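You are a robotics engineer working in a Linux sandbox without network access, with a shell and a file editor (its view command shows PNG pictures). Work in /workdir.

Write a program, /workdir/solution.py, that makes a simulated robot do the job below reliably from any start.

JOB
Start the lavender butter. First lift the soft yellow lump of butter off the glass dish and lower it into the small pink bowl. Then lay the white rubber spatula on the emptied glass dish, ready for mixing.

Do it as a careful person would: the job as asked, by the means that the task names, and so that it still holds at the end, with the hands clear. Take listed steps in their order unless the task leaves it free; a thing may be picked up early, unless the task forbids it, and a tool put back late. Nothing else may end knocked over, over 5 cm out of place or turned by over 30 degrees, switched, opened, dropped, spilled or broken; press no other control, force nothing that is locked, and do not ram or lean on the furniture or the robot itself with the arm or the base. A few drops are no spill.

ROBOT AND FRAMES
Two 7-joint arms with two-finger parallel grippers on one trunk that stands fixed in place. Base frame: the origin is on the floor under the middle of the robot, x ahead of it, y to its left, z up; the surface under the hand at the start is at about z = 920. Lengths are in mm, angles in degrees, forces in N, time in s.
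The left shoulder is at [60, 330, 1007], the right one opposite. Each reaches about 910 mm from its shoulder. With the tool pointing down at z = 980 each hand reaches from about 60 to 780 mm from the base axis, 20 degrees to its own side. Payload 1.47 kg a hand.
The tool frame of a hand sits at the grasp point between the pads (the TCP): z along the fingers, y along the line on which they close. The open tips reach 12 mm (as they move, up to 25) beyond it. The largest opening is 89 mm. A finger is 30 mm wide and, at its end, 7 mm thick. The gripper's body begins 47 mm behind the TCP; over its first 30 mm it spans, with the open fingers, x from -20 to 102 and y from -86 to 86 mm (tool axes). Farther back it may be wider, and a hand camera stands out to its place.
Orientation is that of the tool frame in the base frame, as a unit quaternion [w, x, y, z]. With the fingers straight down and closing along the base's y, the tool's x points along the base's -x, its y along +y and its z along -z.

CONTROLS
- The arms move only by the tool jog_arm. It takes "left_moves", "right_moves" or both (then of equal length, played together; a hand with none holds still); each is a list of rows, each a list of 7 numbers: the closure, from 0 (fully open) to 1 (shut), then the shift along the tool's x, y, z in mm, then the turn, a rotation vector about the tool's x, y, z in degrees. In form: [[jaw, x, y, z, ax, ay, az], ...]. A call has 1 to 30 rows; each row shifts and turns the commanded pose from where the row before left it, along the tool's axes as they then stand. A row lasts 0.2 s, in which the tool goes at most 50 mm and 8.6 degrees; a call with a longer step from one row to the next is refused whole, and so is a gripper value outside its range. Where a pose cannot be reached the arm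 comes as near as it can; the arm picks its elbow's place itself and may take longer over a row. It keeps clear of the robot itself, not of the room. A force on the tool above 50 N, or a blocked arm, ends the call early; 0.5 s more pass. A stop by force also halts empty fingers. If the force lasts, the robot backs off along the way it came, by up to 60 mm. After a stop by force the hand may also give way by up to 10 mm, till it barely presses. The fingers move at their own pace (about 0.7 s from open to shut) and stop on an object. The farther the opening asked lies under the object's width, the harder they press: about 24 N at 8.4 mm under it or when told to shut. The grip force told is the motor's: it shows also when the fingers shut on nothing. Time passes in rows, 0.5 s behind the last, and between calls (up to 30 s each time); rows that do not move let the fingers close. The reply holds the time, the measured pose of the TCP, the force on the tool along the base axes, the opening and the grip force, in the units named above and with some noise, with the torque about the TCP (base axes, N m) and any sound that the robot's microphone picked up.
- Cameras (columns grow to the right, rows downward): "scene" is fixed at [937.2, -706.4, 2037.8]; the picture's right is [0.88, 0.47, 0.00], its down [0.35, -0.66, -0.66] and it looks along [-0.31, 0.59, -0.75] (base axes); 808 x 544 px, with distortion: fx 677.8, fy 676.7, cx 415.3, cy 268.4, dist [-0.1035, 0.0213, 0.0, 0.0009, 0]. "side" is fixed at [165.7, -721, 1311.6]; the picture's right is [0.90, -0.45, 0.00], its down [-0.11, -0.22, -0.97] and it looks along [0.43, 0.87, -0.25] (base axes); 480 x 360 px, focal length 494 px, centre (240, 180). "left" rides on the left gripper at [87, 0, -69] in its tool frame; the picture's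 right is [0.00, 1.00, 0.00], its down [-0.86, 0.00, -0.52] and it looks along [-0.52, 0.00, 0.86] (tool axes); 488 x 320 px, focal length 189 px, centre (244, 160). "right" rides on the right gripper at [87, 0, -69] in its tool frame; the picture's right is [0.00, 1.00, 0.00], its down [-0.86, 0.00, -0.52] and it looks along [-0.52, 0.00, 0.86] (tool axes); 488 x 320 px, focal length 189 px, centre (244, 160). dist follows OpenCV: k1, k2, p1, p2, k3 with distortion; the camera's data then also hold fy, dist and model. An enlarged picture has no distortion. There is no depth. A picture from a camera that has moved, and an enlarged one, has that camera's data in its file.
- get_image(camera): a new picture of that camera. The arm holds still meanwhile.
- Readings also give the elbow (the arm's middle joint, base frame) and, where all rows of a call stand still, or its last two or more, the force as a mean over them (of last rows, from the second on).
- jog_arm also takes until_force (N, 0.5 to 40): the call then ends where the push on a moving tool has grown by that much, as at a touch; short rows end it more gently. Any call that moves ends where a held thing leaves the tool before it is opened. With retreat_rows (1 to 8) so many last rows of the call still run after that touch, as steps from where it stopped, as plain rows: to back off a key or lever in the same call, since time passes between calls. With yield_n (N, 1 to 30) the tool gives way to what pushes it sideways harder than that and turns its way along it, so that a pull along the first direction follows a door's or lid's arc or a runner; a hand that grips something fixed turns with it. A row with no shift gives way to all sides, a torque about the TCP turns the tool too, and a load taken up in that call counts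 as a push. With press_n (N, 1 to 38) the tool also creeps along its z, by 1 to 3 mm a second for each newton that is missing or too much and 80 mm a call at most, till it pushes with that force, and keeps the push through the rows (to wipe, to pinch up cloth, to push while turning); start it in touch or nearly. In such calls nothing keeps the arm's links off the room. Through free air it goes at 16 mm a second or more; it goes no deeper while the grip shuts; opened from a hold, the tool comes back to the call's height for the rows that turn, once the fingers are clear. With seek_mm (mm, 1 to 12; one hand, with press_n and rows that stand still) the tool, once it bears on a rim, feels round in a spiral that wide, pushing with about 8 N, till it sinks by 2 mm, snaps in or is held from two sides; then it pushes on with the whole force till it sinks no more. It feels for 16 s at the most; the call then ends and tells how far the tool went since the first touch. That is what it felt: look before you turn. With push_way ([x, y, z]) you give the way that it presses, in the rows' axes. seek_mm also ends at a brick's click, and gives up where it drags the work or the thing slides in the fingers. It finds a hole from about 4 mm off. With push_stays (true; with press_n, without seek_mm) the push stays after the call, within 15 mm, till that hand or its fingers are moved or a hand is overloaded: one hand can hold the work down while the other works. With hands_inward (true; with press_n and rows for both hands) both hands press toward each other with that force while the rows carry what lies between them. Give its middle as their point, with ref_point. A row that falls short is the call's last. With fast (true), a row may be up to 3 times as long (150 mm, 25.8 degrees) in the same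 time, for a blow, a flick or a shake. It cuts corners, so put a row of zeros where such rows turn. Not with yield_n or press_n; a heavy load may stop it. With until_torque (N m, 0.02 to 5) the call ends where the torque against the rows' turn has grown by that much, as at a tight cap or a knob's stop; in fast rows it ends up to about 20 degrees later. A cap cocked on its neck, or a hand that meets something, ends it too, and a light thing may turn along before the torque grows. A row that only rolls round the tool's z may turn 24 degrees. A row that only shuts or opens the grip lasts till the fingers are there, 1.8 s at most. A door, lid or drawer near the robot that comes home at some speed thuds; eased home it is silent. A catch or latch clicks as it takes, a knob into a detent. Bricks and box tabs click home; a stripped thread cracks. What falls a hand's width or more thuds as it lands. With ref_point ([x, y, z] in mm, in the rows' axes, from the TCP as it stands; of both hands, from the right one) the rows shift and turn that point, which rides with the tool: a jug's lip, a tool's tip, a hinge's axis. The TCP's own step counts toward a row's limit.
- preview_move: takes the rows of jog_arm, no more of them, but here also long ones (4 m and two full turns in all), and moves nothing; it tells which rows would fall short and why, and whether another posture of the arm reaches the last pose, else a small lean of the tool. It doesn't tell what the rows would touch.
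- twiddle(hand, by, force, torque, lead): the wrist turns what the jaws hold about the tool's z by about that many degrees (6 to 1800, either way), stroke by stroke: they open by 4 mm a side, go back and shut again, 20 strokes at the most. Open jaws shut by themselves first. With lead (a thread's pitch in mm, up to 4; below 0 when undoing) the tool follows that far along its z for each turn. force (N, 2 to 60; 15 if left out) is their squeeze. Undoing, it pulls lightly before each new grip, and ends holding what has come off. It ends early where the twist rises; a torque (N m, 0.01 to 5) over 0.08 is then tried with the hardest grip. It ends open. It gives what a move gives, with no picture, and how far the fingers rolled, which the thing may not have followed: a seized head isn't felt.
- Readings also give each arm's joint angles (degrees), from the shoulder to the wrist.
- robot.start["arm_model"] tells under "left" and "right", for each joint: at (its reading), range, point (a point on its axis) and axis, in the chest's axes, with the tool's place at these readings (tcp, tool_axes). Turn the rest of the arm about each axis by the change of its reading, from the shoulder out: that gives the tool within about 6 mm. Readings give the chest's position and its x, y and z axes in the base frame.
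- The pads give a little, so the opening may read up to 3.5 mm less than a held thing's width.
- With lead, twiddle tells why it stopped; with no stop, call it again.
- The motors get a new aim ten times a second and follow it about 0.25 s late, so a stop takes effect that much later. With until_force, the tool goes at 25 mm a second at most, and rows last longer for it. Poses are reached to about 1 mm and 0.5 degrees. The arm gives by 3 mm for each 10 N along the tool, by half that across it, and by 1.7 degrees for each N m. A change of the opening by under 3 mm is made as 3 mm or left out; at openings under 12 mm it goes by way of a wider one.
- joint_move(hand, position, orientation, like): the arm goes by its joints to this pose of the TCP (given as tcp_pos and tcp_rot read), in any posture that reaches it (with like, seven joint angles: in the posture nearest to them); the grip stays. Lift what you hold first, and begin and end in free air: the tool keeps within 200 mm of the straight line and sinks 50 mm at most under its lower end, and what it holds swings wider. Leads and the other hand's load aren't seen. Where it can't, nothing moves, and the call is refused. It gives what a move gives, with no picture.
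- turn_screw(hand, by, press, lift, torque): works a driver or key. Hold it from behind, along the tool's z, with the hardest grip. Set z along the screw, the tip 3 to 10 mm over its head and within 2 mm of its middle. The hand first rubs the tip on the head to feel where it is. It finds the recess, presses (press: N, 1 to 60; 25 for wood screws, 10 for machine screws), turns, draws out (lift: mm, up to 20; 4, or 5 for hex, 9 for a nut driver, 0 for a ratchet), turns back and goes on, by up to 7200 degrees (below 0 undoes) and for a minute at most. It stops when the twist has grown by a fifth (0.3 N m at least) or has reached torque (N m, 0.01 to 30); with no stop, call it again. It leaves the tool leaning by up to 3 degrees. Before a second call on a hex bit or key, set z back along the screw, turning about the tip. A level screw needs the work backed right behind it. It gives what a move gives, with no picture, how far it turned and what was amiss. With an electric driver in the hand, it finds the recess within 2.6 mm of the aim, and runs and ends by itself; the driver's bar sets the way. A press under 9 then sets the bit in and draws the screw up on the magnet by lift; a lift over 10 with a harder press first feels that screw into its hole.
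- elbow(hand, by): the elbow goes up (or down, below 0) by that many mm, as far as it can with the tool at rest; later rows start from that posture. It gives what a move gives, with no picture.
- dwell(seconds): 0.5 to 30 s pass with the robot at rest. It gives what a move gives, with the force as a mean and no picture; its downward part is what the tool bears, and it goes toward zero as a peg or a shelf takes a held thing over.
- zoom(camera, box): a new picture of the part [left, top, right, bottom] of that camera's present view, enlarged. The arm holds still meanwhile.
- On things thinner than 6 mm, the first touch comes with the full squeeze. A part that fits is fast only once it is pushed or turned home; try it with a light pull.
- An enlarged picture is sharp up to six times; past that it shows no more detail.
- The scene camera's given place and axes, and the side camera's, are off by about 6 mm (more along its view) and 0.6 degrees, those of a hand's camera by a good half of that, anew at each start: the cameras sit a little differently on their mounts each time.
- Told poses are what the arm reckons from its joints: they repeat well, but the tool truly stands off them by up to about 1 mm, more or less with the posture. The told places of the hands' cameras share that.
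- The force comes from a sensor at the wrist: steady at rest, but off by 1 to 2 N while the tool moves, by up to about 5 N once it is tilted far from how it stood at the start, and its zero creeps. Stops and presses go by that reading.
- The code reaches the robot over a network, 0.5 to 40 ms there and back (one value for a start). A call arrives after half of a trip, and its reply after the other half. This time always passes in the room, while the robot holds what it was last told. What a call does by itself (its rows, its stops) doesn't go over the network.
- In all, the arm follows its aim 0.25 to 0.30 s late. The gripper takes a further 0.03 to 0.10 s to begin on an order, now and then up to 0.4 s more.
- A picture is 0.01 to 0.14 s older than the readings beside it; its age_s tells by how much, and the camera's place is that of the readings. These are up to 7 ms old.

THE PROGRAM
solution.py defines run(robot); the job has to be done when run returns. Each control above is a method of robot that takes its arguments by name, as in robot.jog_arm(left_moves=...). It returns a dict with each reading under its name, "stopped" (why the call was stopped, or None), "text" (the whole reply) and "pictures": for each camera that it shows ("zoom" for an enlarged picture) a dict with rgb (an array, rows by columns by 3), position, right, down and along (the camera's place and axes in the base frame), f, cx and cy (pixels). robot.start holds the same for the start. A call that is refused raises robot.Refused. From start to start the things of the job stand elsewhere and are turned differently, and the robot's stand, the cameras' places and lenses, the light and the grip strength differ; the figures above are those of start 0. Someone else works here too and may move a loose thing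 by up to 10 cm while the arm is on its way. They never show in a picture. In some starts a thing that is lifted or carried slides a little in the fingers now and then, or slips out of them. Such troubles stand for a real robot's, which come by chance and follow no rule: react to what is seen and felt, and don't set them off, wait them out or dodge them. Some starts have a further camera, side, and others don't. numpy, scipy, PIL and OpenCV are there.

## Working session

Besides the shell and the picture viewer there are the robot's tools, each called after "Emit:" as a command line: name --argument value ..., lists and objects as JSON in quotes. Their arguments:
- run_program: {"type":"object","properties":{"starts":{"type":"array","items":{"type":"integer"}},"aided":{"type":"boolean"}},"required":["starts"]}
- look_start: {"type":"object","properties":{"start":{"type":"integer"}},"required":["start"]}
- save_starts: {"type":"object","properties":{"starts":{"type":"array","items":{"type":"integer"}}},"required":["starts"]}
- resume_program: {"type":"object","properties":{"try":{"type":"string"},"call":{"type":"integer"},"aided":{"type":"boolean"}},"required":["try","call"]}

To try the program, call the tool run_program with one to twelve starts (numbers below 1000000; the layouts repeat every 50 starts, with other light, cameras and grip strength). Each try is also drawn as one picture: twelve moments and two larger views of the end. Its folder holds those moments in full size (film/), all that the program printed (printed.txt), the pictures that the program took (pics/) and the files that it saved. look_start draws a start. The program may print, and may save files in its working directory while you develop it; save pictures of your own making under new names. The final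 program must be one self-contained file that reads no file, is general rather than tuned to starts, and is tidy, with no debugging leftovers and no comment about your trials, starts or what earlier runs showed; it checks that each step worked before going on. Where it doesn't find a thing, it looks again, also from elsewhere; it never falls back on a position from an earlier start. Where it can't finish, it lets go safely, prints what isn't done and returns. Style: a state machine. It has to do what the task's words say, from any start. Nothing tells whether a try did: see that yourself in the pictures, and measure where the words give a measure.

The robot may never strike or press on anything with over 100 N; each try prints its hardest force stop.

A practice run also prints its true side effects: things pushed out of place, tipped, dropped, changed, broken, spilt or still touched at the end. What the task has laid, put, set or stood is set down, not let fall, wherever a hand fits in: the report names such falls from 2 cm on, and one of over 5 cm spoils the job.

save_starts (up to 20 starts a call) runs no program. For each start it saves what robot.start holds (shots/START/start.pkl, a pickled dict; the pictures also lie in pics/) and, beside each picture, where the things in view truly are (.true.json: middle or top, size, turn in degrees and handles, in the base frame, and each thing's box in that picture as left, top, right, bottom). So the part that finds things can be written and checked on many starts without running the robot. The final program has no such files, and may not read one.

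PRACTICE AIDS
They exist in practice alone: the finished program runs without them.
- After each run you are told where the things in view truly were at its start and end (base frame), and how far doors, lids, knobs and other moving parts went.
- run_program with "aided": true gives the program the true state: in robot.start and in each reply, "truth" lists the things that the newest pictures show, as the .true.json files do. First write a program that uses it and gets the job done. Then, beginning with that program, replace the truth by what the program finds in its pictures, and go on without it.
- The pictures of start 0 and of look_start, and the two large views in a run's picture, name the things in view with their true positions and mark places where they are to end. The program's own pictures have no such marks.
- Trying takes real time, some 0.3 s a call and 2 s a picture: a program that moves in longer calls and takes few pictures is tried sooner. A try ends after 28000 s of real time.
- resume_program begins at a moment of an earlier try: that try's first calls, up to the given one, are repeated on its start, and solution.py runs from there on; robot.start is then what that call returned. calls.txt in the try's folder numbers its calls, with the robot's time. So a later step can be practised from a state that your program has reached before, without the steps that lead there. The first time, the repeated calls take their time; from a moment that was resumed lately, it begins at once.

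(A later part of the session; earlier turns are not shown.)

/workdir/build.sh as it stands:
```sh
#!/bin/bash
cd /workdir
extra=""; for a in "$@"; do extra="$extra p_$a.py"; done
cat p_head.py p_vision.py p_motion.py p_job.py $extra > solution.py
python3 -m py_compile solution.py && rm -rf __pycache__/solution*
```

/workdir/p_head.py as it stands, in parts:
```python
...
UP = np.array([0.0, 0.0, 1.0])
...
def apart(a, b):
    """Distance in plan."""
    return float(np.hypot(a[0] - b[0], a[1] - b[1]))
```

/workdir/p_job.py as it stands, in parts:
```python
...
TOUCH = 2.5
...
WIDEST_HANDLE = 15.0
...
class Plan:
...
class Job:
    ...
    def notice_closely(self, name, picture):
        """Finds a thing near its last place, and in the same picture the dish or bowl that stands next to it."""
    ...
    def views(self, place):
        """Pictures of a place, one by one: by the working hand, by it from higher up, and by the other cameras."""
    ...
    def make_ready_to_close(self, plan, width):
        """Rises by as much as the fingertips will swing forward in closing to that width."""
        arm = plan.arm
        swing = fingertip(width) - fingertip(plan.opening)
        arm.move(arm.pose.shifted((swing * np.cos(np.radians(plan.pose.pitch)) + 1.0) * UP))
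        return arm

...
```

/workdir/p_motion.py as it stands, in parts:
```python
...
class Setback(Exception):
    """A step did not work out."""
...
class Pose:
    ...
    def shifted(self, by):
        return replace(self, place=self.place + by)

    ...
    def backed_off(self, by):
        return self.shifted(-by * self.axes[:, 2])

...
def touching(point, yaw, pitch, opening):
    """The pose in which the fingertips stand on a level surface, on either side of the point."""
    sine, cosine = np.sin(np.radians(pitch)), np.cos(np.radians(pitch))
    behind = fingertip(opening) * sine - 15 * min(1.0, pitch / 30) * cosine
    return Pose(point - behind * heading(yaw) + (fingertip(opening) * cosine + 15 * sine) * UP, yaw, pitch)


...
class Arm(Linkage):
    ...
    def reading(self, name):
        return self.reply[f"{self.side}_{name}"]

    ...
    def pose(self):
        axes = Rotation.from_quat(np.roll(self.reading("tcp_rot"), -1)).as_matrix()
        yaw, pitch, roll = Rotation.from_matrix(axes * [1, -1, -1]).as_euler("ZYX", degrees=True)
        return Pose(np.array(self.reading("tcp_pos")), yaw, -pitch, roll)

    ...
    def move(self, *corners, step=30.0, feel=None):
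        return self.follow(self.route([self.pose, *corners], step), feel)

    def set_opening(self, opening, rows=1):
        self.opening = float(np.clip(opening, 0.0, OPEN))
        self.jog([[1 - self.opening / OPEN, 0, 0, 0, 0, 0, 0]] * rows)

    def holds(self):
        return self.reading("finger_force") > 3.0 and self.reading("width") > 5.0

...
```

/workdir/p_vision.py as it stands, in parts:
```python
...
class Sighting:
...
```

```bash
cd /workdir && cat p_job.py
```

```text
# ---------------------------------------------------------------------------------------------- the job

FINDERS = {"dish": find_dish, "bowl": find_bowl, "butter": find_butter, "spatula": find_spatula}
NEARBY = 140.0            # how far from its last place a thing is sought first
TOUCH = 2.5
MARGIN = 35.0             # the room wanted round the arm
LEAST_ROOM = -3.0         # the balls that stand for the arm are roomier than it is
BUTTER_LEVEL = BOWL_RIM + 60
BUTTER_OPENING = 72.0
WIDEST_HANDLE = 15.0

# Ways to take the spatula and to draw it nearer: where along it, the opening, how far beyond it, and a cost.
SPATULA_GRIPS = [(along, opening, 0, (12 - along) / 12 + (50 - opening) / 9)
                 for along in (12, -15, -50, -75, -98) for opening in (50, 32)]
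SPATULA_HOOKS = [(BALANCE, 70, 42, 3), (10, 24, 28, 5), (-45, 24, 28, 6), (-90, 24, 28, 7), (80, 24, 42, 7)]
MOST_STEPS = 45


class State(Enum):
    SURVEY = auto()
    TAKE_BUTTER = auto()
    LOWER_BUTTER = auto()
    TAKE_SPATULA = auto()
    LAY_SPATULA = auto()
    RECOVER = auto()
    GIVE_UP = auto()
    END = auto()


@dataclass
class Plan:
    arm: Arm
    pose: Pose                  # where the work is done
    hover: Pose                 # where the hand looks before it goes there
    opening: float
    cost: float
    avoid: tuple                # of dish and bowl, those that the work is not done in
    along: float = 0.0          # where the spatula is taken, from its middle
    stroke: np.ndarray = None   # set if the spatula is only to be drawn nearer

    def corners(self):
        return [self.pose] if self.stroke is None else [self.pose, self.pose.shifted(self.stroke)]


@dataclass
class Load:
    name: str
    origin: Pose                # where it was taken
    middle: np.ndarray          # in the tool's axes
    balls: list


def tightness(room):
    """The cost of passing things with so little room."""
    return max(MARGIN - room, 0.0) ** 2 / 130


class Job:
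    def __init__(self, robot):
        self.robot = robot
        self.arms = [Arm(robot, "left"), Arm(robot, "right")]
        self.seen = {}
        self.obstacles = cKDTree(np.empty((0, 3)))
        self.to_do = ["butter", "spatula"]
        self.poses_tried = []

    def run(self):
        actions = {State.SURVEY: self.survey, State.TAKE_BUTTER: self.take_butter,
                   State.LOWER_BUTTER: self.lower_butter, State.TAKE_SPATULA: self.take_spatula,
                   State.LAY_SPATULA: self.lay_spatula, State.RECOVER: self.recover, State.GIVE_UP: self.give_up}
        state, steps = State.SURVEY, 0
        while state is not State.END:
            steps += 1
            state = state if steps < MOST_STEPS else State.GIVE_UP
            try:
                state = actions[state]()
            except (Setback, self.robot.Refused) as trouble:
                print(f"{state.name}: {trouble}")
                state = State.END if state is State.GIVE_UP else State.RECOVER
        if "butter" in self.to_do:
            print("Not done: the butter is not in the bowl.")
        if "spatula" in self.to_do:
            print("Not done: the spatula is not on the dish.")

    # States.

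    def survey(self):
        """With both hands out of the way, finds everything and decides what is left to do."""
        self.park()
        pictures = [self.picture(camera) for camera in ("scene", "left", "right")]
        self.obstacles = cKDTree(tall_things(pictures))
        for name in FINDERS:
            self.search(name, pictures)
        self.clear_map()
        if 0.6 < self.butter_offset() < 1.2:
            self.notice_closely("butter", self.look_down(self.seen["butter"].place))
        undone = {"butter": self.butter_offset() > 0.75, "spatula": self.spatula_offset() > 0.45}
        self.to_do = [name for name in undone if undone[name]]
        if not self.to_do:
            self.park()
            return State.END
        return State.TAKE_BUTTER if undone["butter"] else State.TAKE_SPATULA

    def take_butter(self):
        plan = self.approach(self.butter_grips, "butter")
        if not self.land(plan, "butter"):
            return State.TAKE_BUTTER
        arm = self.make_ready_to_close(plan, 30.0)
        arm.opening = plan.opening - 24
        if not arm.squeeze():
            raise Setback("the fingers closed on no butter")
        arm.load = Load("butter", arm.pose, np.zeros(3), [(0, 0, -5, 30)])
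        clear = arm.pose.shifted(self.way_out(["bowl"]) + 40 * UP)
        arm.move(clear, clear.at_height(BUTTER_LEVEL), step=12.0)
        return State.LOWER_BUTTER

    def lower_butter(self):
        plan = self.approach(lambda: self.bowl_places(self.arm), "bowl")
        if not self.land(plan, "bowl"):
            return State.LOWER_BUTTER
        self.let_go()
        self.arm.move(plan.hover, step=15.0)
        return State.SURVEY

    def take_spatula(self):
        plan = self.approach(self.spatula_grips, "spatula")
        if not self.land(plan, "spatula"):
            return State.TAKE_SPATULA
        if plan.stroke is not None:
            self.draw_nearer(plan)
            return State.TAKE_SPATULA
        arm = self.make_ready_to_close(plan, 10.0)
        arm.set_opening(0.0)
        if not arm.holds():
            raise Setback("the fingers closed on no spatula")
        if arm.reading("width") > WIDEST_HANDLE:
            raise Setback("the fingers closed on more than the spatula's handle")
        pose, grip = arm.pose, arm.reading("finger_force")
        way = heading(pose.yaw) * np.sign(np.cos(np.radians(pose.yaw - self.seen["spatula"].yaw)))
        middle = (-touching(np.zeros(3), pose.yaw, pose.pitch, 10.0).place - plan.along * way) @ pose.axes
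        balls = [(*(middle + far * way @ pose.axes), 20) for far in np.linspace(-95, 95, 7)]
        arm.load = Load("spatula", pose, middle, balls)
        clear = pose.shifted(self.way_out(plan.avoid) + 12 * UP)
        arm.move(clear, clear.shifted(60 * UP), step=12.0)
        if arm.reading("finger_force") < 0.8 * grip:
            raise Setback("the spatula slides in the fingers")
        return State.LAY_SPATULA

    def lay_spatula(self):
        plan = self.approach(lambda: self.dish_places(self.arm), "dish")
        if not self.land(plan, "dish"):
            return State.LAY_SPATULA
        self.let_go()
        return State.SURVEY

    def recover(self):
        """Sets down what is still held, where it came from if there is a way, and lifts the hand clear."""
        arm = self.arm
        if arm.load and arm.squeeze():
            with suppress(Setback):
                self.travel(arm, arm.load.origin.shifted(45 * UP))
            with suppress(Setback):
                arm.move(arm.pose.at_height(COUNTER), step=4.0, feel=TOUCH)
        if arm.load:
            self.let_go()
        arm.set_opening(max(arm.opening, arm.reading("width") + 15))
        if arm.pose.place[2] < BOWL_RIM:
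            arm.move(arm.pose.backed_off(60))
        arm.park()
        return State.SURVEY

    def give_up(self):
        self.recover()
        return State.END

    # Looking.

    def picture(self, camera):
        picture = self.robot.get_image(camera=camera)["pictures"][camera]
        if camera != "scene":
            return picture
        return painted_out(picture, np.vstack([arm.body(arm.angles, arm.pose, arm.opening) for arm in self.arms]))

    def enlarged(self, camera, picture, place):
        """A sharper picture of the surroundings of a place, or None if the camera does not see it."""
        column, row = project(picture, place)
        height, width = picture["rgb"].shape[:2]
        if not (0 < column < width and 0 < row < height):
            return None
        half = 260 * picture["f"] / np.linalg.norm(place - picture["position"])
        box = np.clip([column - half, row - half, column + half, row + half], 0, [width, height] * 2)
        return self.robot.zoom(camera=camera, box=[int(edge) for edge in box])["pictures"]["zoom"]

    def notice(self, name, picture, near, within):
        sighting = picture and FINDERS[name](picture, near, within)
        if sighting:
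            self.seen[name] = sighting
        return bool(sighting)

    def notice_closely(self, name, picture):
        """Finds a thing near its last place, and in the same picture the dish or bowl that stands next to it."""
        if not self.notice(name, picture, self.seen[name].place, NEARBY):
            return False
        for vessel in WALLS:
            if 30 < apart(self.seen[vessel].place, self.seen[name].place) < 160:
                self.notice(vessel, picture, self.seen[vessel].place, 40.0)
        return True

    def look_down(self, spot):
        """A picture from well above a spot, by the nearer hand."""
        arm = min(self.arms, key=lambda arm: apart(arm.shoulder, spot))
        self.travel(arm, touching(at(spot, COUNTER), bearing(spot - arm.shoulder), 30.0, OPEN).backed_off(260))
        return self.picture(arm.side)

    def search(self, name, pictures):
        """Tries the pictures at hand, then takes new ones from above, further and further from the last place."""
        last = self.seen.get(name) or (self.seen["dish"] if name == "butter" else None)
        near = last.place if last else WORK_MIDDLE
        for within in (NEARBY, WORK_HALF) if last else (WORK_HALF,):
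            if any(self.notice(name, picture, near, within) for picture in pictures):
                return
        spots = [WORK_MIDDLE + (x, y, 0) for x in (-150, 150) for y in (-170, 170)]
        for spot in [near] + sorted(spots, key=lambda spot: apart(spot, near)):
            if self.notice(name, self.look_down(spot), spot, 250.0):
                return
        raise Setback(f"the {name} is not to be seen")

    def views(self, place):
        """Pictures of a place, one by one: by the working hand, by it from higher up, and by the other cameras."""
        arm, pose = self.arm, self.arm.pose
        yield self.picture(arm.side)
        arm.move(pose.shifted(70 * UP), step=15.0)
        from_higher_up = self.picture(arm.side)
        arm.move(pose, step=15.0)
        yield from_higher_up
        for camera in [other.side for other in self.arms if other is not arm] + ["scene"]:
            yield self.enlarged(camera, self.picture(camera), place)

    def look_again(self, name):
        if not any(self.notice_closely(name, picture) for picture in self.views(self.seen[name].place)):
            raise Setback(f"the {name} is no longer where it was")

    def clear_map(self):
        """Takes off the map what only seems to stand over things that are known to be low."""
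        points = self.obstacles.data
        for name, radius in OUTER_RADII.items():
            points = points[np.linalg.norm(points[:, :2] - self.seen[name].place[:2], axis=1) > radius]
        self.obstacles = cKDTree(points)

    def butter_offset(self):
        """From the bowl's middle, in radii."""
        return apart(self.seen["butter"].place, self.seen["bowl"].place) / BOWL_RADIUS

    def spatula_offset(self):
        """From the dish's middle, in radii."""
        spatula = self.seen["spatula"]
        return apart(spatula.place + BALANCE / 2 * heading(spatula.yaw), self.seen["dish"].place) / DISH_RADIUS

    # Planning.

    def bowl_places(self, arm):
        for yaw, pitch in itertools.product([arm.pose.yaw, *range(0, 360, 15)], (0.0, 10.0, 20.0)):
            pose = touching(at(self.seen["bowl"].place, BOWL_FLOOR + 4), yaw, pitch, 30.0)
            yield Plan(arm, pose, pose.at_height(BUTTER_LEVEL), 55.0, pitch / 3, ("dish",))

    def butter_grips(self):
        """Grips across the least width if there is room, from where the bowl does not hide the butter."""
        butter = self.seen["butter"]
        on_dish = apart(butter.place, self.seen["dish"].place) < DISH_RADIUS
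        foot, avoid = at(butter.place, DISH_FLOOR if on_dish else COUNTER), ("bowl",) if on_dish else tuple(WALLS)
        for arm in self.arms:
            onward = min((plan.cost + (not arm.reaches(plan.hover)) for plan in self.bowl_places(arm)
                          if arm.reaches(plan.pose.shifted(12 * UP))), default=None)
            if onward is None:
                continue
            for flip, skew, pitch in itertools.product((0, 180), range(-75, 91, 15), range(0, 51, 10)):
                opening = BUTTER_OPENING + abs(skew) / 6
                pose = touching(foot, butter.yaw + flip + skew, pitch, opening)
                hover = pose.backed_off(60).shifted(20 * UP)
                sight = hover.locate(CAMERA) - butter.place
                at_rim_height = butter.place + sight * (BOWL_RIM - butter.place[2]) / sight[2]
                hidden = apart(at_rim_height, self.seen["bowl"].place) < BOWL_RADIUS
                yield Plan(arm, pose, hover, opening, onward + pitch / 10 + abs(skew) / 12 + 3 * hidden, avoid)

    def spatula_grips(self):
        """Grips near the balance point, leaning as little as the reach allows, and strokes that draw it nearer."""
        spatula = self.seen["spatula"]
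        foot, way = spatula.place - 5 * UP, heading(spatula.yaw)
        from_dish = min(apart(foot + along * way, self.seen["dish"].place) for along in range(-95, 96, 10))
        avoid = ("bowl",) if from_dish < 70 else tuple(WALLS)
        room_to_draw = min(apart(foot, self.seen[name].place) for name in WALLS) > 200
        for arm, flip, skew, pitch in itertools.product(self.arms, (0, 180), (0, -12, 12, -24, 24), range(0, 56, 5)):
            yaw, cost = spatula.yaw + flip + skew, pitch / 20 + abs(skew) / 12
            for along, opening, _, extra in SPATULA_GRIPS:
                opening += abs(skew) / 2
                pose = touching(foot + along * way, yaw, pitch, opening)
                yield Plan(arm, pose, pose.backed_off(75), opening, cost + extra, avoid, along)
            outward = heading(yaw + 90)
            if room_to_draw and outward @ heading(bearing(foot - arm.shoulder)) > 0.7:
                for (along, opening, beyond, extra), length in itertools.product(SPATULA_HOOKS, (110, 70)):
                    pose = touching(foot + along * way + beyond * outward, yaw + 90, pitch, opening)
                    yield Plan(arm, pose, pose.backed_off(75), opening, cost + extra + (110 - length) / 20, avoid,
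                               stroke=-length * outward)

    def dish_places(self, arm):
        """Across the rim, level as it was taken, with the middle over the dish's middle."""
        load = arm.load
        for yaw in [arm.pose.yaw, *range(0, 360, 10)]:
            axes = Pose(load.origin.place, yaw, load.origin.pitch).axes
            pose = Pose(at(self.seen["dish"].place, DISH_RIM) - axes @ load.middle, yaw, load.origin.pitch)
            sideways = abs(np.sin(np.radians(arm.wrist_turn(pose))))
            yield Plan(arm, pose, pose.shifted(28 * UP), 35.0, sideways * pose.pitch / 20, ("bowl",))

    def gaps(self, balls, avoid):
        """From each of the balls to the nearest tall thing or wall of a vessel."""
        distances = self.obstacles.query(balls[..., :3], distance_upper_bound=100)[0]
        for name in self.seen.keys() & avoid:
            off_axis = np.linalg.norm(balls[..., :2] - self.seen[name].place[:2], axis=-1)
            for radius, z in WALLS[name]:
                distances = np.minimum(distances, np.hypot(np.maximum(off_axis - radius, 0), balls[..., 2] - z))
        return distances - balls[..., 3]

    def room_for_hand(self, plan, pose):
        return self.gaps(plan.arm.hand(pose, plan.opening), plan.avoid).min()

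    def room_along(self, arm, poses, opening, avoid):
        """The least gap between the arm and the things round it at each pose, or None if it cannot follow them."""
        balls = arm.sweep(poses, opening)
        return None if balls is None else np.minimum(self.gaps(balls, avoid).min(1), MARGIN)

    def best_route(self, arm, goal, opening, avoid, onward=()):
        """The route to the goal on a low level with room enough, and the cost of it and of going onward."""
        start, best = arm.pose, (np.inf, None)
        rest = arm.route([goal, *onward])
        for rise in range(0, 200, 20):
            level = max(start.place[2], goal.place[2]) + rise
            route = arm.route([start, start.at_height(level), goal.at_height(level), goal], 20.0 if arm.load else 30.0)
            room = self.room_along(arm, route + rest, opening, avoid)
            if room is None:
                break
            on_the_way, at_work = room[:len(route)].min(), room[len(route):].min()
            if on_the_way > min(room[0] - 3, LEAST_ROOM) and at_work > LEAST_ROOM:
                cost = tightness(on_the_way) + tightness(at_work) + rise / 60
                best = min(best, (cost, route), key=lambda option: option[0])
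            if at_work <= LEAST_ROOM or on_the_way > min(room[0], at_work) - 3:
                break
        return best

    def choose(self, plans):
        """The best plan in reach, counting the way there and how tight the quarters are."""
        prospects = []
        for plan in plans:
            arm = plan.arm
            if not arm.reaches(plan.pose.shifted(12 * UP)):
                continue
            room, now = self.room_for_hand(plan, plan.pose), arm.pose
            if room <= LEAST_ROOM:
                continue
            plan.hover = arm.within_reach(plan.hover)
            plan.cost += apart(now.place, plan.hover.place) / 400
            plan.cost += abs(arm.wrist_turn(plan.pose) - arm.wrist_turn(now)) / 150
            if not arm.load:
                plan.cost += 2 * sum(plan.pose.close_to(tried, 20.0, 20.0) for tried in self.poses_tried)
            prospects.append((plan.cost + tightness(room), plan))
        best, least = None, np.inf
        for cost_at_best, plan in sorted(prospects, key=lambda prospect: prospect[0]):
            if cost_at_best >= least:
                break
            cost = plan.cost + self.best_route(plan.arm, plan.hover, plan.opening, plan.avoid, plan.corners())[0]
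            if cost < least:
                best, least = plan, cost
        return best

    def way_out(self, vessels):
        """The level shift that brings the load out from under the rims of these vessels."""
        balls, shift = np.array(self.arm.load.balls), np.zeros(3)
        for name in vessels:
            middle = self.seen[name].place
            nearest = min(self.arm.pose.locate(balls[:, :3]), key=lambda centre: apart(centre, middle))
            overlap = OUTER_RADII[name] + 10 + balls[0, 3] - apart(nearest, middle)
            shift += max(overlap, 0.0) * heading(bearing(nearest - middle))
        return shift

    # Moving.

    def park(self):
        for arm in self.arms:
            arm.park()

    def travel(self, arm, goal, avoid=tuple(WALLS)):
        for other in self.arms:
            if other is not arm:
                other.park()
        self.arm, goal = arm, arm.within_reach(goal)
        route = self.best_route(arm, goal, arm.reading("width"), avoid)[1]
        if route is None:
            raise Setback(f"the {arm.side} arm has no clear way")
        arm.follow(route)
        if not arm.pose.close_to(goal, 15.0, 6.0):
            raise Setback(f"the {arm.side} arm fell short")

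    def approach(self, make_plans, name):
        """Hovers by a thing and looks, until two looks in a row agree and the hand needs no more than a nudge.

        The more looks it has taken, the less it asks, so that it does not waver between two ways for long.
        """
        at_rest = False
        for looks in range(9):
            plan = self.choose(make_plans())
            if plan is None and not self.arm.load:
                self.notice_closely(name, self.look_down(self.seen[name].place))
                plan, at_rest = self.choose(make_plans()), False
            if plan is None:
                raise Setback(f"there is no safe way to the {name}")
            if at_rest and plan.arm is self.arm and plan.arm.pose.close_to(plan.hover, 30.0, 20.0):
                return plan
            if not plan.arm.load:
                plan.arm.opening = OPEN
            self.travel(plan.arm, plan.hover, plan.avoid)
            if at_rest and looks > 3:
                return plan
            before = self.seen[name].place
            self.look_again(name)
            at_rest = looks > 0 and apart(before, self.seen[name].place) < 3 * (looks + 1)
        raise Setback(f"the {name} does not stay in one place")

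    def feel_down(self, plan):
        """Sinks onto what lies under the pose and tells how much higher than planned that is."""
        arm, pose = plan.arm, plan.pose
        if arm.load:
            arm.move(pose.at_height(arm.pose.place[2]), step=15.0)
        else:
            arm.opening = plan.opening
            arm.move(plan.hover)
        just_above = pose.shifted(12 * UP)
        if not arm.move(just_above, step=5.0, feel=TOUCH + 1.5) and not arm.pose.close_to(just_above, 10.0, 6.0):
            raise Setback(f"the {arm.side} arm fell short")
        for _ in range(2):
            if not arm.move(arm.pose.at_height(pose.place[2] - 40), step=3.0, feel=TOUCH):
                raise Setback("there is nothing under the hand")
            if arm.pose.place[2] < pose.place[2] + 4:
                break
        return arm.pose.place[2] - pose.place[2]

    def land(self, plan, name):
        """Comes down to a thing. If the touch or a last look is amiss, it rises and looks; False if it has moved."""
        arm, aimed_at = plan.arm, self.seen[name]
        self.poses_tried.append(plan.pose)
        if abs(self.feel_down(plan)) < 7:
            glimpse = FINDERS[name](self.picture(arm.side), aimed_at.place, NEARBY)
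            if not glimpse or apart(glimpse.place, aimed_at.place) < 22:
                return True
        arm.move(arm.pose.shifted(12 * UP), plan.hover, step=15.0)
        self.look_again(name)
        if apart(self.seen[name].place, aimed_at.place) > 10:
            return False
        too_high = self.feel_down(plan)
        if too_high > (5 if self.room_for_hand(plan, arm.pose) < 8 else 35):
            raise Setback(f"something is in the way to the {name}")
        return True

    def make_ready_to_close(self, plan, width):
        """Rises by as much as the fingertips will swing forward in closing to that width."""
        arm = plan.arm
        swing = fingertip(width) - fingertip(plan.opening)
        arm.move(arm.pose.shifted((swing * np.cos(np.radians(plan.pose.pitch)) + 1.0) * UP))
        return arm

    def draw_nearer(self, plan):
        """The far finger of the open hand slides the spatula toward the robot."""
        arm = plan.arm
        arm.move(arm.pose.shifted(2.5 * UP))
        arm.move(arm.pose.shifted(plan.stroke), step=10.0)
        arm.move(arm.pose.shifted(-0.05 * plan.stroke + 40 * UP))
        self.seen["spatula"].place += 0.6 * plan.stroke

    def let_go(self):
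        """Opens wider and wider while rising, as the inside of the bowl widens, so that nothing comes up again."""
        arm, load = self.arm, self.arm.load
        arm.load = None
        self.seen[load.name].place = arm.pose.locate(load.middle) + 5 * UP
        for _ in range(3):
            arm.set_opening(arm.reading("width") + 17, rows=2)
            arm.move(arm.pose.shifted(14 * UP), step=7.0)


def run(robot):
    Job(robot).run()
```

```bash
cd /workdir && cat p_vision.py && cat p_dev.py p_near.py
```

```text
# ---------------------------------------------------------------------------------------------- seeing

@dataclass
class Sighting:
    place: np.ndarray
    yaw: float = 0.0      # of the long axis; for the spatula, from the handle to the blade
    score: float = 0.0


def project(picture, points):
    """Column and row of points in a picture; far outside it for points that it cannot show."""
    rays = points - picture["position"]
    depth = rays @ picture["along"]
    x, y = (rays @ picture[axis] / np.maximum(depth, 1.0) for axis in ("right", "down"))
    r2 = x * x + y * y
    hidden = depth < 1.0
    if picture.get("dist") is not None:
        k1, k2, p1, p2, k3 = picture["dist"]
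        gain = 1 + r2 * (k1 + r2 * (k2 + r2 * k3))
        x, y = (x * gain + 2 * p1 * x * y + p2 * (r2 + 2 * x * x),
                y * gain + 2 * p2 * x * y + p1 * (r2 + 2 * y * y))
        hidden = hidden | (r2 > 1.5)
    column = picture["cx"] + picture["f"] * x
    row = picture["cy"] + picture.get("fy", picture["f"]) * y
    return np.where(hidden, -1e4, column), np.where(hidden, -1e4, row)


def painted_out(picture, balls):
    """The picture with black over the balls, so that what they hide counts as unseen."""
    rgb = picture["rgb"].copy()
    for *centre, radius in balls:
        column, row = project(picture, np.array(centre))
        size = (radius + 10) * picture["f"] / max((centre - picture["position"]) @ picture["along"], 100.0)
        cv2.circle(rgb, (int(column), int(row)), int(size), (0, 0, 0), cv2.FILLED)
    return {**picture, "rgb": rgb}


def blur(image, sigma):
    return cv2.GaussianBlur(image, (0, 0), sigma)


def log_colours(rgb):
    return np.moveaxis(np.log(rgb + 8), -1, 0)


def correlate(image, kernel):
    return cv2.filter2D(image.astype(np.float32), -1, kernel.astype(np.float32), borderType=cv2.BORDER_CONSTANT)


class TopView:
    """A square of the level plane at height z as a picture shows it; rows run along x, columns along y.

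    Broad black parts, such as the fingers, are left out of what is valid.
    """

    def __init__(self, picture, middle, half, z, step):
        self.step, self.z = step, z
        ticks = step * np.arange(-round(half / step), round(half / step) + 1)
        self.x, self.y = np.meshgrid(middle[0] + ticks, middle[1] + ticks, indexing="ij")
        column, row = project(picture, np.stack([self.x, self.y, np.full_like(self.x, z)], -1))
        rgb = picture["rgb"].astype(np.float32)
        self.seen = (column > 1) & (column < rgb.shape[1] - 2) & (row > 1) & (row < rgb.shape[0] - 2)
        pixels_per_step = step * picture["f"] / np.linalg.norm(at(middle, z) - picture["position"])
        rgb = cv2.remap(blur(rgb, max(0.6, 0.45 * pixels_per_step)), column.astype(np.float32),
                        row.astype(np.float32), cv2.INTER_LINEAR, borderMode=cv2.BORDER_REPLICATE)
        red, green, blue = log_colours(rgb)
        self.light = (red + green + blue) / 3
        self.red, self.yellow, self.pink = red - green, green - blue, red + blue - 2 * green
        level = np.percentile(self.light[self.seen], 75) if self.seen.any() else 0.0
        dark = (self.light < level - 1.15).astype(np.uint8)
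        broad = cv2.morphologyEx(dark, cv2.MORPH_OPEN, np.ones((2 * round(6 / step) + 1,) * 2, np.uint8))
        margin = int(np.ceil(2 + 2.5 / pixels_per_step))
        self.valid = self.seen & ~ndimage.binary_dilation(self.seen & (broad > 0), iterations=margin)

    def usable(self):
        return self.valid.sum() * self.step ** 2 > 3000

    def above_usual(self, channel):
        return channel - np.median(channel[self.valid])

    def slope(self, channel, least_noise):
        """The gradient as complex numbers (x + iy), in units of its own noise."""
        dx, dy = np.gradient(blur(channel, 0.8))
        slope = (dx + 1j * dy) * self.valid
        return slope / max(np.median(np.abs(slope[self.valid])), least_noise)

    def blobs(self, mask):
        """The connected parts of a mask, each as a mask of its own."""
        labels, count = ndimage.label(ndimage.binary_opening(mask & self.valid))
        return (ndimage.binary_fill_holes(labels == label) for label in range(1, count + 1))

    def matcher(self, field, least_seen):
        """Gives a function that tells, for every cell, how well the field agrees with an outline centred there."""
        size = self.x.shape[0]
        padded = (fft.next_fast_len(size + int(120 / self.step)),) * 2
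        field_spectrum = fft.fft2(field.astype(np.complex64), padded)
        valid_spectrum = fft.rfft2(self.valid.astype(np.float32), padded)

        def match(points, normals):
            cells = tuple(np.round(part / self.step).astype(int) for part in (points.real, points.imag))
            kernel, weight = np.zeros(padded, np.complex64), np.zeros(padded, np.float32)
            np.add.at(kernel, cells, normals / len(points))
            np.add.at(weight, cells, 1 / len(points))
            agreement = fft.ifft2(field_spectrum * fft.fft2(kernel).conj()).real
            seen = fft.irfft2(valid_spectrum * fft.rfft2(weight).conj(), padded)
            return (agreement / np.maximum(seen, least_seen))[:size, :size]
        return match

    def best(self, scores, yaw=0.0):
        cell = np.unravel_index(np.argmax(scores), scores.shape)
        return Sighting(np.array([self.x[cell], self.y[cell], self.z]), yaw, score=float(scores[cell]))


def soften(slope, knee):
    """Weak and strong edges count alike once they stand clear of the noise."""
    return slope / np.hypot(np.abs(slope), knee)


def circle(count=240):
    return np.exp(2j * np.pi * np.arange(count) / count)


def spatula_outline(breadth):
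    """Points round the spatula, a millimetre apart, and their inward normals; the blade shows with that breadth."""
    corners = [complex(along, across * (breadth if along > NECK else 1.0)) for along, across in SPATULA_SIDE]
    corners += [corner.conjugate() for corner in corners[-2::-1]]
    points, normals = [], []
    for a, b in zip(corners, corners[1:]):
        count = round(abs(b - a))
        points += list(a + (b - a) * (np.arange(count) + 0.5) / count)
        normals += [-1j * (b - a) / abs(b - a)] * count
    return np.array(points), np.array(normals)


def find_butter(picture, near, within):
    """The lump is a patch of its own size and its own yellow; its yaw lies across its least width."""
    view = TopView(picture, near, within + 70, COUNTER + 20, 1.0 if within < 150 else 2.0)
    if not view.usable():
        return None
    yellow, red = view.above_usual(blur(view.yellow, 1.0)), view.above_usual(view.red)
    found = []
    for blob in view.blobs(yellow > 0.2):
        cells = np.stack([view.x[blob], view.y[blob]], -1)
        if not 700 < len(cells) * view.step ** 2 < 5000 or apart(cells.mean(0), near) > within:
            continue
        if not 0.22 < np.median(yellow[blob]) < 0.6 or np.median(red[blob]) > 0.09:
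            continue
        yaws = np.arange(0.0, 180.0, 3.0)
        across = cells @ np.array([heading(yaw + 90)[:2] for yaw in yaws]).T
        widths = np.ptp(across, axis=0)
        narrow = np.argmin(ndimage.gaussian_filter1d(widths, 3, mode="wrap"))
        if widths.max() < 105 and widths.min() > 20:
            offset = (across[:, narrow].max() + across[:, narrow].min()) / 2 - across[:, narrow].mean()
            place = at(cells.mean(0), view.z) + offset * heading(yaws[narrow] + 90)
            found.append(Sighting(place, yaws[narrow]))
    return min(found, key=lambda lump: apart(lump.place, near), default=None)


def at_best_range(finder):
    """A camera sits a little nearer or farther than it is told to, which changes the size of what is close by."""
    def find(picture, near, within):
        shifts = (0, -7, 7, 14, 21) if np.linalg.norm(picture["position"] - near) < 350 else (0,)
        sightings = [finder({**picture, "position": picture["position"] + shift * picture["along"]}, near, within)
                     for shift in shifts]
        return max(filter(None, sightings), key=lambda sighting: sighting.score, default=None)
    return find


@at_best_range
def find_bowl(picture, near, within):
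    """The bowl is a pink disc with a round rim."""
    view = TopView(picture, near, within + 100, BOWL_RIM, 1.5 if within < 150 else 2.5)
    if not view.usable():
        return None
    rim = view.matcher(soften(view.slope(view.pink, 0.002), 4), 0.6)(BOWL_RADIUS * circle(), -circle())
    ticks = np.arange(-round(60 / view.step), round(60 / view.step) + 1) * view.step
    disc = np.hypot(*np.meshgrid(ticks, ticks)) < 60
    pink = view.valid & (view.pink > np.percentile(view.pink[view.valid], 30) + 0.17)
    filled = correlate(pink, disc) / np.maximum(correlate(view.valid, disc), 0.6 * disc.sum())
    bowl = view.best(rim * (filled > 0.45) * (np.hypot(view.x - near[0], view.y - near[1]) < within))
    return bowl if bowl.score > 0.4 else None


@at_best_range
def find_dish(picture, near, within):
    """The glass shows little of itself but the dark ring of its foot."""
    view = TopView(picture, near, within + 80, COUNTER + 2, 1.5 if within < 150 else 2.5)
    if not view.usable():
        return None
    match = view.matcher(soften(view.slope(view.light, 0.004), 5), 0.6)
    inner, outer = match(DISH_RING[0] * circle(), -circle()), match(DISH_RING[1] * circle(), circle())
    dish = view.best(np.minimum(inner, outer) * (np.hypot(view.x - near[0], view.y - near[1]) < within))
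    return dish if dish.score > 0.4 else None


def match_spatula(picture, near, within, z, breadth):
    """The spatula is known by its outline: all yaws are tried coarsely, then the best few places finely.

    It is lighter and redder than what it lies on, but glare can spoil either cue, so several blends are tried.
    """
    points, normals = spatula_outline(breadth)
    in_blade, on_left = points.real > NECK, points.imag > 0
    quarters = [(in_blade == blade) & (on_left == left) for blade in (False, True) for left in (False, True)]

    def search(middle, radius, step, yaws, parts, red_shares):
        """The best place for each yaw and blend; a weak part of the outline weighs most."""
        view = TopView(picture, middle, radius + 125, z, step)
        if not view.usable():
            return
        allowed = np.hypot(view.x - middle[0], view.y - middle[1]) < radius
        light, red = view.slope(view.light, 0.002), view.slope(view.red, 0.0007)
        for share in red_shares:
            match = view.matcher(soften(light + share * red, 4), 0.7)
            for yaw in yaws:
                turn = np.exp(1j * np.radians(yaw))
                scores = np.array([match(points[part] * turn, normals[part] * turn) for part in parts])
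                yield view.best((scores.mean(0) + scores.min(0)) / 2 * allowed, yaw)

    guesses = []
    coarse = search(near, within, 2.5, np.arange(0.0, 360.0, 3.0), [in_blade, ~in_blade], (0.0, 1.0))
    for guess in sorted(coarse, key=lambda sighting: -sighting.score):
        if all(abs(wrap(guess.yaw - other.yaw)) > 10 or apart(guess.place, other.place) > 40 for other in guesses):
            guesses.append(guess)
    fine = [sighting for guess in guesses[:6] for sighting in
            search(guess.place, 12, 1.25, guess.yaw + np.arange(-2.0, 2.1), quarters, (0.0, 0.5, 1.5))]
    return max(fine, key=lambda sighting: sighting.score, default=Sighting(at(near, z)))


def find_spatula(picture, near, within):
    """It may lie flat, on edge, with one end up or across the dish; the height last known is tried first."""
    ways_to_lie = [(BOARD + 5, 1.0), (BOARD + 9, 0.65), (BOARD + 18, 1.0), (DISH_RIM + 5, 1.0)]
    best = Sighting(near)
    for z, breadth in sorted(ways_to_lie, key=lambda way: abs(way[0] - near[2])):
        best = max(best, match_spatula(picture, near, within, z, breadth), key=lambda sighting: sighting.score)
        if best.score > 0.75:
            break
    return best if best.score > 0.56 else None


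def front_edge(picture):
    """The x at which the light counter ends toward the robot, in a picture taken from across the counter."""
    view = TopView(picture, WORK_MIDDLE, 480, COUNTER, 8.0)
    middle = len(view.x) // 2
    light = np.percentile((view.light * view.seen)[:middle, middle - 40:middle + 25], 70, axis=1)
    off_counter = np.flatnonzero(light < np.median(light[-20:]) - 0.45)
    return view.x[off_counter.max(initial=0), 0]


def unlike_counter(picture, counter):
    """The pixels that are darker or yellower than the counter, with a margin for labels and for the camera's aim."""
    red, green, blue = log_colours(blur(picture["rgb"].astype(np.float32), 1.0))
    dark = (red + green + blue) / 3 < np.median(counter.light[counter.valid]) - 0.75
    yellow = green - blue > np.median(counter.yellow[counter.valid]) + 0.2
    distance = np.linalg.norm(picture["position"] - WORK_MIDDLE)
    margin = 18.0 if distance > 900 else 14.0
    return ndimage.distance_transform_edt(~(dark | yellow)) <= margin * picture["f"] / distance


def tall_things(pictures):
    """Points inside whatever stands tall on the counter: from its foot up, no picture shows bare counter there."""
    ticks, levels = np.arange(-560.0, 561.0, 8.0), np.arange(5.0, 225.0, 10.0)
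    grid = WORK_MIDDLE + np.stack(np.meshgrid(ticks, ticks, levels, indexing="ij"), -1)
    objections, witnesses = np.zeros((2, *grid.shape[:3]), int)
    for picture in pictures:
        counter = TopView(picture, WORK_MIDDLE, 240, COUNTER, 8.0)
        if counter.usable():
            odd, pixels = unlike_counter(picture, counter), project(picture, grid)[::-1]
            witnesses += ndimage.map_coordinates(odd, pixels, order=0)
            objections += ndimage.map_coordinates(~odd, pixels, order=0)
    solid, tall = (witnesses >= 2) & (objections == 0), COUNTER + levels > BOWL_RIM
    standing = solid[..., tall] & (solid[..., ~tall].mean(-1, keepdims=True) > 0.4)
    standing &= ndimage.maximum_filter1d(solid[..., tall], 3).cumprod(-1).astype(bool)
    certain = standing & (grid[:, :, tall, 0] > front_edge(pictures[0]) + 35)
    return grid[:, :, tall][certain | (standing & np.roll(certain, -4, axis=0))]


# ---- development only
import builtins, time
_LOG = open("log.txt", "w")
def _log(*a): builtins.print(*a, file=_LOG, flush=True)
def print(*a): builtins.print(*a); _log("PRINT", *a)
class _Spy:
    def __init__(s, robot):
        s.r = robot; s.start = robot.start; s.Refused = robot.Refused; s.n = 0; s.truth = {}; s.note(robot.start)
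    def note(s, r):
        for t in r.get("truth") or []:
            if "centre" in t and t["name"] in ("butter lump", "rubber spatula", "glass dish", "small bowl", "jar cap", "teaspoon", "dish towel"):
                old = s.truth.get(t["name"])
                if old is None or np.linalg.norm(np.subtract(old["centre"], t["centre"])) > 2.5 or abs(wrap(old.get("yaw", 0) - t.get("yaw", 0))) > 2:
                    _log("   TRUE", t["name"], t["centre"], t.get("yaw"), t.get("tilt"), t.get("foot_top_z", t.get("top_z")))
                    s.truth[t["name"]] = t
    def __getattr__(s, name):
        def call(**k):
            r = getattr(s.r, name)(**k); s.n += 1
            side = "left" if "left_moves" in k or k.get("hand") == "left" else "right"
            if name in ("jog_arm", "elbow", "dwell", "joint_move"):
                R = Rotation.from_quat(np.roll(r[side + "_tcp_rot"], -1)).as_matrix()
                e = Rotation.from_matrix(R * [1, -1, -1]).as_euler("ZYX", degrees=True) * [1, -1, 1]
                rows = k.get(side + "_moves", [[0]])
                _log(f"{s.n} t{r['t']:.1f} {name[:3]} {side[0]} n{len(rows)} f{k.get('until_force', '')} ask{(1 - rows[-1][0]) * 89:.0f}", r[side + "_tcp_pos"], e.round(1).tolist(),
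                     "w", r[side + "_width"], r[side + "_finger_force"], "F", r[side + "_force"], "q", np.round(r[side + "_joint angles"]).astype(int).tolist(),
                     "elb", round(r[side + "_elbow"][2]), (r["stopped"] or "")[:40])
            else:
                _log(s.n, name, k if name != "preview_move" else r["text"][:200])
            s.note(r)
            return r
        return call
def _spy_finder(name, f):
    def g(picture, near, within):
        r = f(picture, near, within)
        _log("   find", name, "cam", picture["position"].round().tolist(), within, r and (r.place.round(1).tolist(), round(float(r.yaw), 1), round(r.score, 2)))
        return r
    return g
for _n in FINDERS: FINDERS[_n] = _spy_finder(_n, FINDERS[_n])
_choose = Job.choose
def _spy_choose(self, plans):
    t0 = time.time(); p = _choose(self, plans)
    if p:
        c, route = self.best_route(p.arm, p.hover, p.opening, p.avoid, p.corners())
        room = self.room_along(p.arm, route + p.arm.route([p.hover, *p.corners()]), p.opening, p.avoid)
        _log("   plan", p.arm.side, p.pose.place.round().tolist(), round(wrap(p.pose.yaw)), round(p.pose.pitch), "open", p.opening, "along", p.along, "DRAW%d" % np.linalg.norm(p.stroke) if p.stroke is not None else "", "cost", round(p.cost, 1), round(c, 1),
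             "room", round(room[:len(route)].min()), round(room[len(route):].min()), "top", round(max(q.place[2] for q in route)), "stretch", round(p.arm.stretch(p.pose)), "cpu", round(time.time() - t0, 1))
    return p
Job.choose = _spy_choose
_fd = Job.feel_down
def _spy_fd(self, plan):
    r = _fd(self, plan); _log("   felt", plan.arm.load and plan.arm.load.name, round(r, 1), "pitch", round(plan.pose.pitch)); return r
Job.feel_down = _spy_fd
def run(robot):
    job = Job(_Spy(robot)); job.run(); _log("END", job.to_do)

# ---- development only: lets the load fall once, just short of its vessel
_jog = Arm.jog
_rng = np.random.default_rng()
_at = {"butter": _rng.uniform(75, 125), "spatula": _rng.uniform(70, 170)}
_jobs = []
_init = Job.__init__
def _keep(self, robot): _init(self, robot); _jobs.append(self)
Job.__init__ = _keep
def _drop_jog(self, rows, **options):
    if self.load and _at[self.load.name] > 0:
        goal = _jobs[0].seen[{"butter": "bowl", "spatula": "dish"}[self.load.name]].place
        place, axes = self.pose.place.copy(), self.pose.axes
        for i, r in enumerate(rows):
            place = place + axes @ np.array(r[1:4]); axes = axes @ Rotation.from_rotvec(np.radians(r[4:])).as_matrix()
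            if apart(place, goal) < _at[self.load.name]:
                _log("DROP", self.load.name, "at", round(apart(place, goal)))
                _at[self.load.name] = 0
                jaw = rows[0][0]
                rows = list(rows[:i + 1]) + [[1 - (self.reading("width") + 14) / OPEN, 0, 0, 0, 0, 0, 0]] * 3 + [[jaw, 0, 0, 0, 0, 0, 0]] * 4
                break
    return _jog(self, rows[:30], **options)
Arm.jog = _drop_jog
```

```bash
cd /workdir && python3 - <<'E'
import re
j=open('p_job.py').read()
j=j.replace('''        arm = self.make_ready_to_close(plan, 10.0)
        arm.set_opening(0.0)
        if not arm.holds():
            raise Setback("the fingers closed on no spatula")
        if arm.reading("width") > WIDEST_HANDLE:
            raise Setback("the fingers closed on more than the spatula's handle")
        pose, grip''','''        arm = self.pinch_handle(plan)
        pose, grip''')
j=j.replace('''        if arm.reading("finger_force") < 0.8 * grip:''','''        if arm.reading("finger_force") < 0.93 * grip:''')
j=j.replace('''    def draw_nearer(self, plan):''','''    def pinch_handle(self, plan):
        """Shuts on the handle; if the fingers pass over it, as from the board's edge, they sink and try again."""
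        arm = self.make_ready_to_close(plan, 10.0)
        arm.set_opening(0.0)
        if not arm.holds():
            arm.set_opening(28.0)
            if arm.move(arm.pose.shifted(-9 * UP), step=3.0, feel=TOUCH):
                arm.move(arm.pose.shifted(UP))
            arm.set_opening(0.0)
        if not arm.holds():
            raise Setback("the fingers closed on no spatula")
        if arm.reading("width") > WIDEST_HANDLE:
            raise Setback("the fingers closed on more than the spatula's handle")
        return arm

    def draw_nearer(self, plan):''')
j=j.replace('''        if not any(self.notice_closely(name, picture) for picture in self.views(self.seen[name].place)):
            raise Setback(f"the {name} is no longer where it was")
''','''        """Takes the first view that shows the thing where it was, or beyond doubt elsewhere; else the best one."""
        last, doubtful = self.seen[name], []
        for picture in self.views(last.place):
            if self.notice_closely(name, picture):
                if self.seen[name].score > 0.8 or apart(self.seen[name].place, last.place) < 25:
                    return
                doubtful.append(self.seen[name])
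                self.seen[name] = last
        if not doubtful:
            raise Setback(f"the {name} is no longer where it was")
        self.seen[name] = max(doubtful, key=lambda sighting: sighting.score)
''')
j=j.replace('''                pose = touching(foot + along * way, yaw, pitch, opening)
                yield Plan(arm, pose, pose.backed_off(75), opening, cost + extra, avoid, along)''','''                pose = touching(foot + along * way, yaw, pitch, opening)
                blade_hidden = not flip and along < -30
                yield Plan(arm, pose, pose.backed_off(75), opening, cost + extra + 2.5 * blade_hidden, avoid, along)''')
open('p_job.py','w').write(j)
v=open('p_vision.py').read()
v=v.replace("found.append(Sighting(place, yaws[narrow]))","found.append(Sighting(place, yaws[narrow], score=1.0))")
open('p_vision.py','w').write(v)
E
./build.sh dev near; cat vw.sh; ls runs | tail -8
```

```text
#!/bin/bash
# vw.sh run from-pattern n : compact log without pictures
sed -n "/$2/,\$p" $1/log.txt | grep -vE "get_image| zoom " | sed -E 's/ q \[.*elb [0-9]+//; s/stopped in row ([0-9]+) \([a-z]+ hand\): the/!\1/; s/cam \[[^]]*\] //; s/\.0([],) ])/\1/g; s/ F \[[^]]*\]//; s/\.[0-9]([],])/\1/g' | cut -c1-140 | head -${3:-40}
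020_start166
020_start173
021_start110
021_start121
021_start167
021_start203
021_start208
021_start216
```

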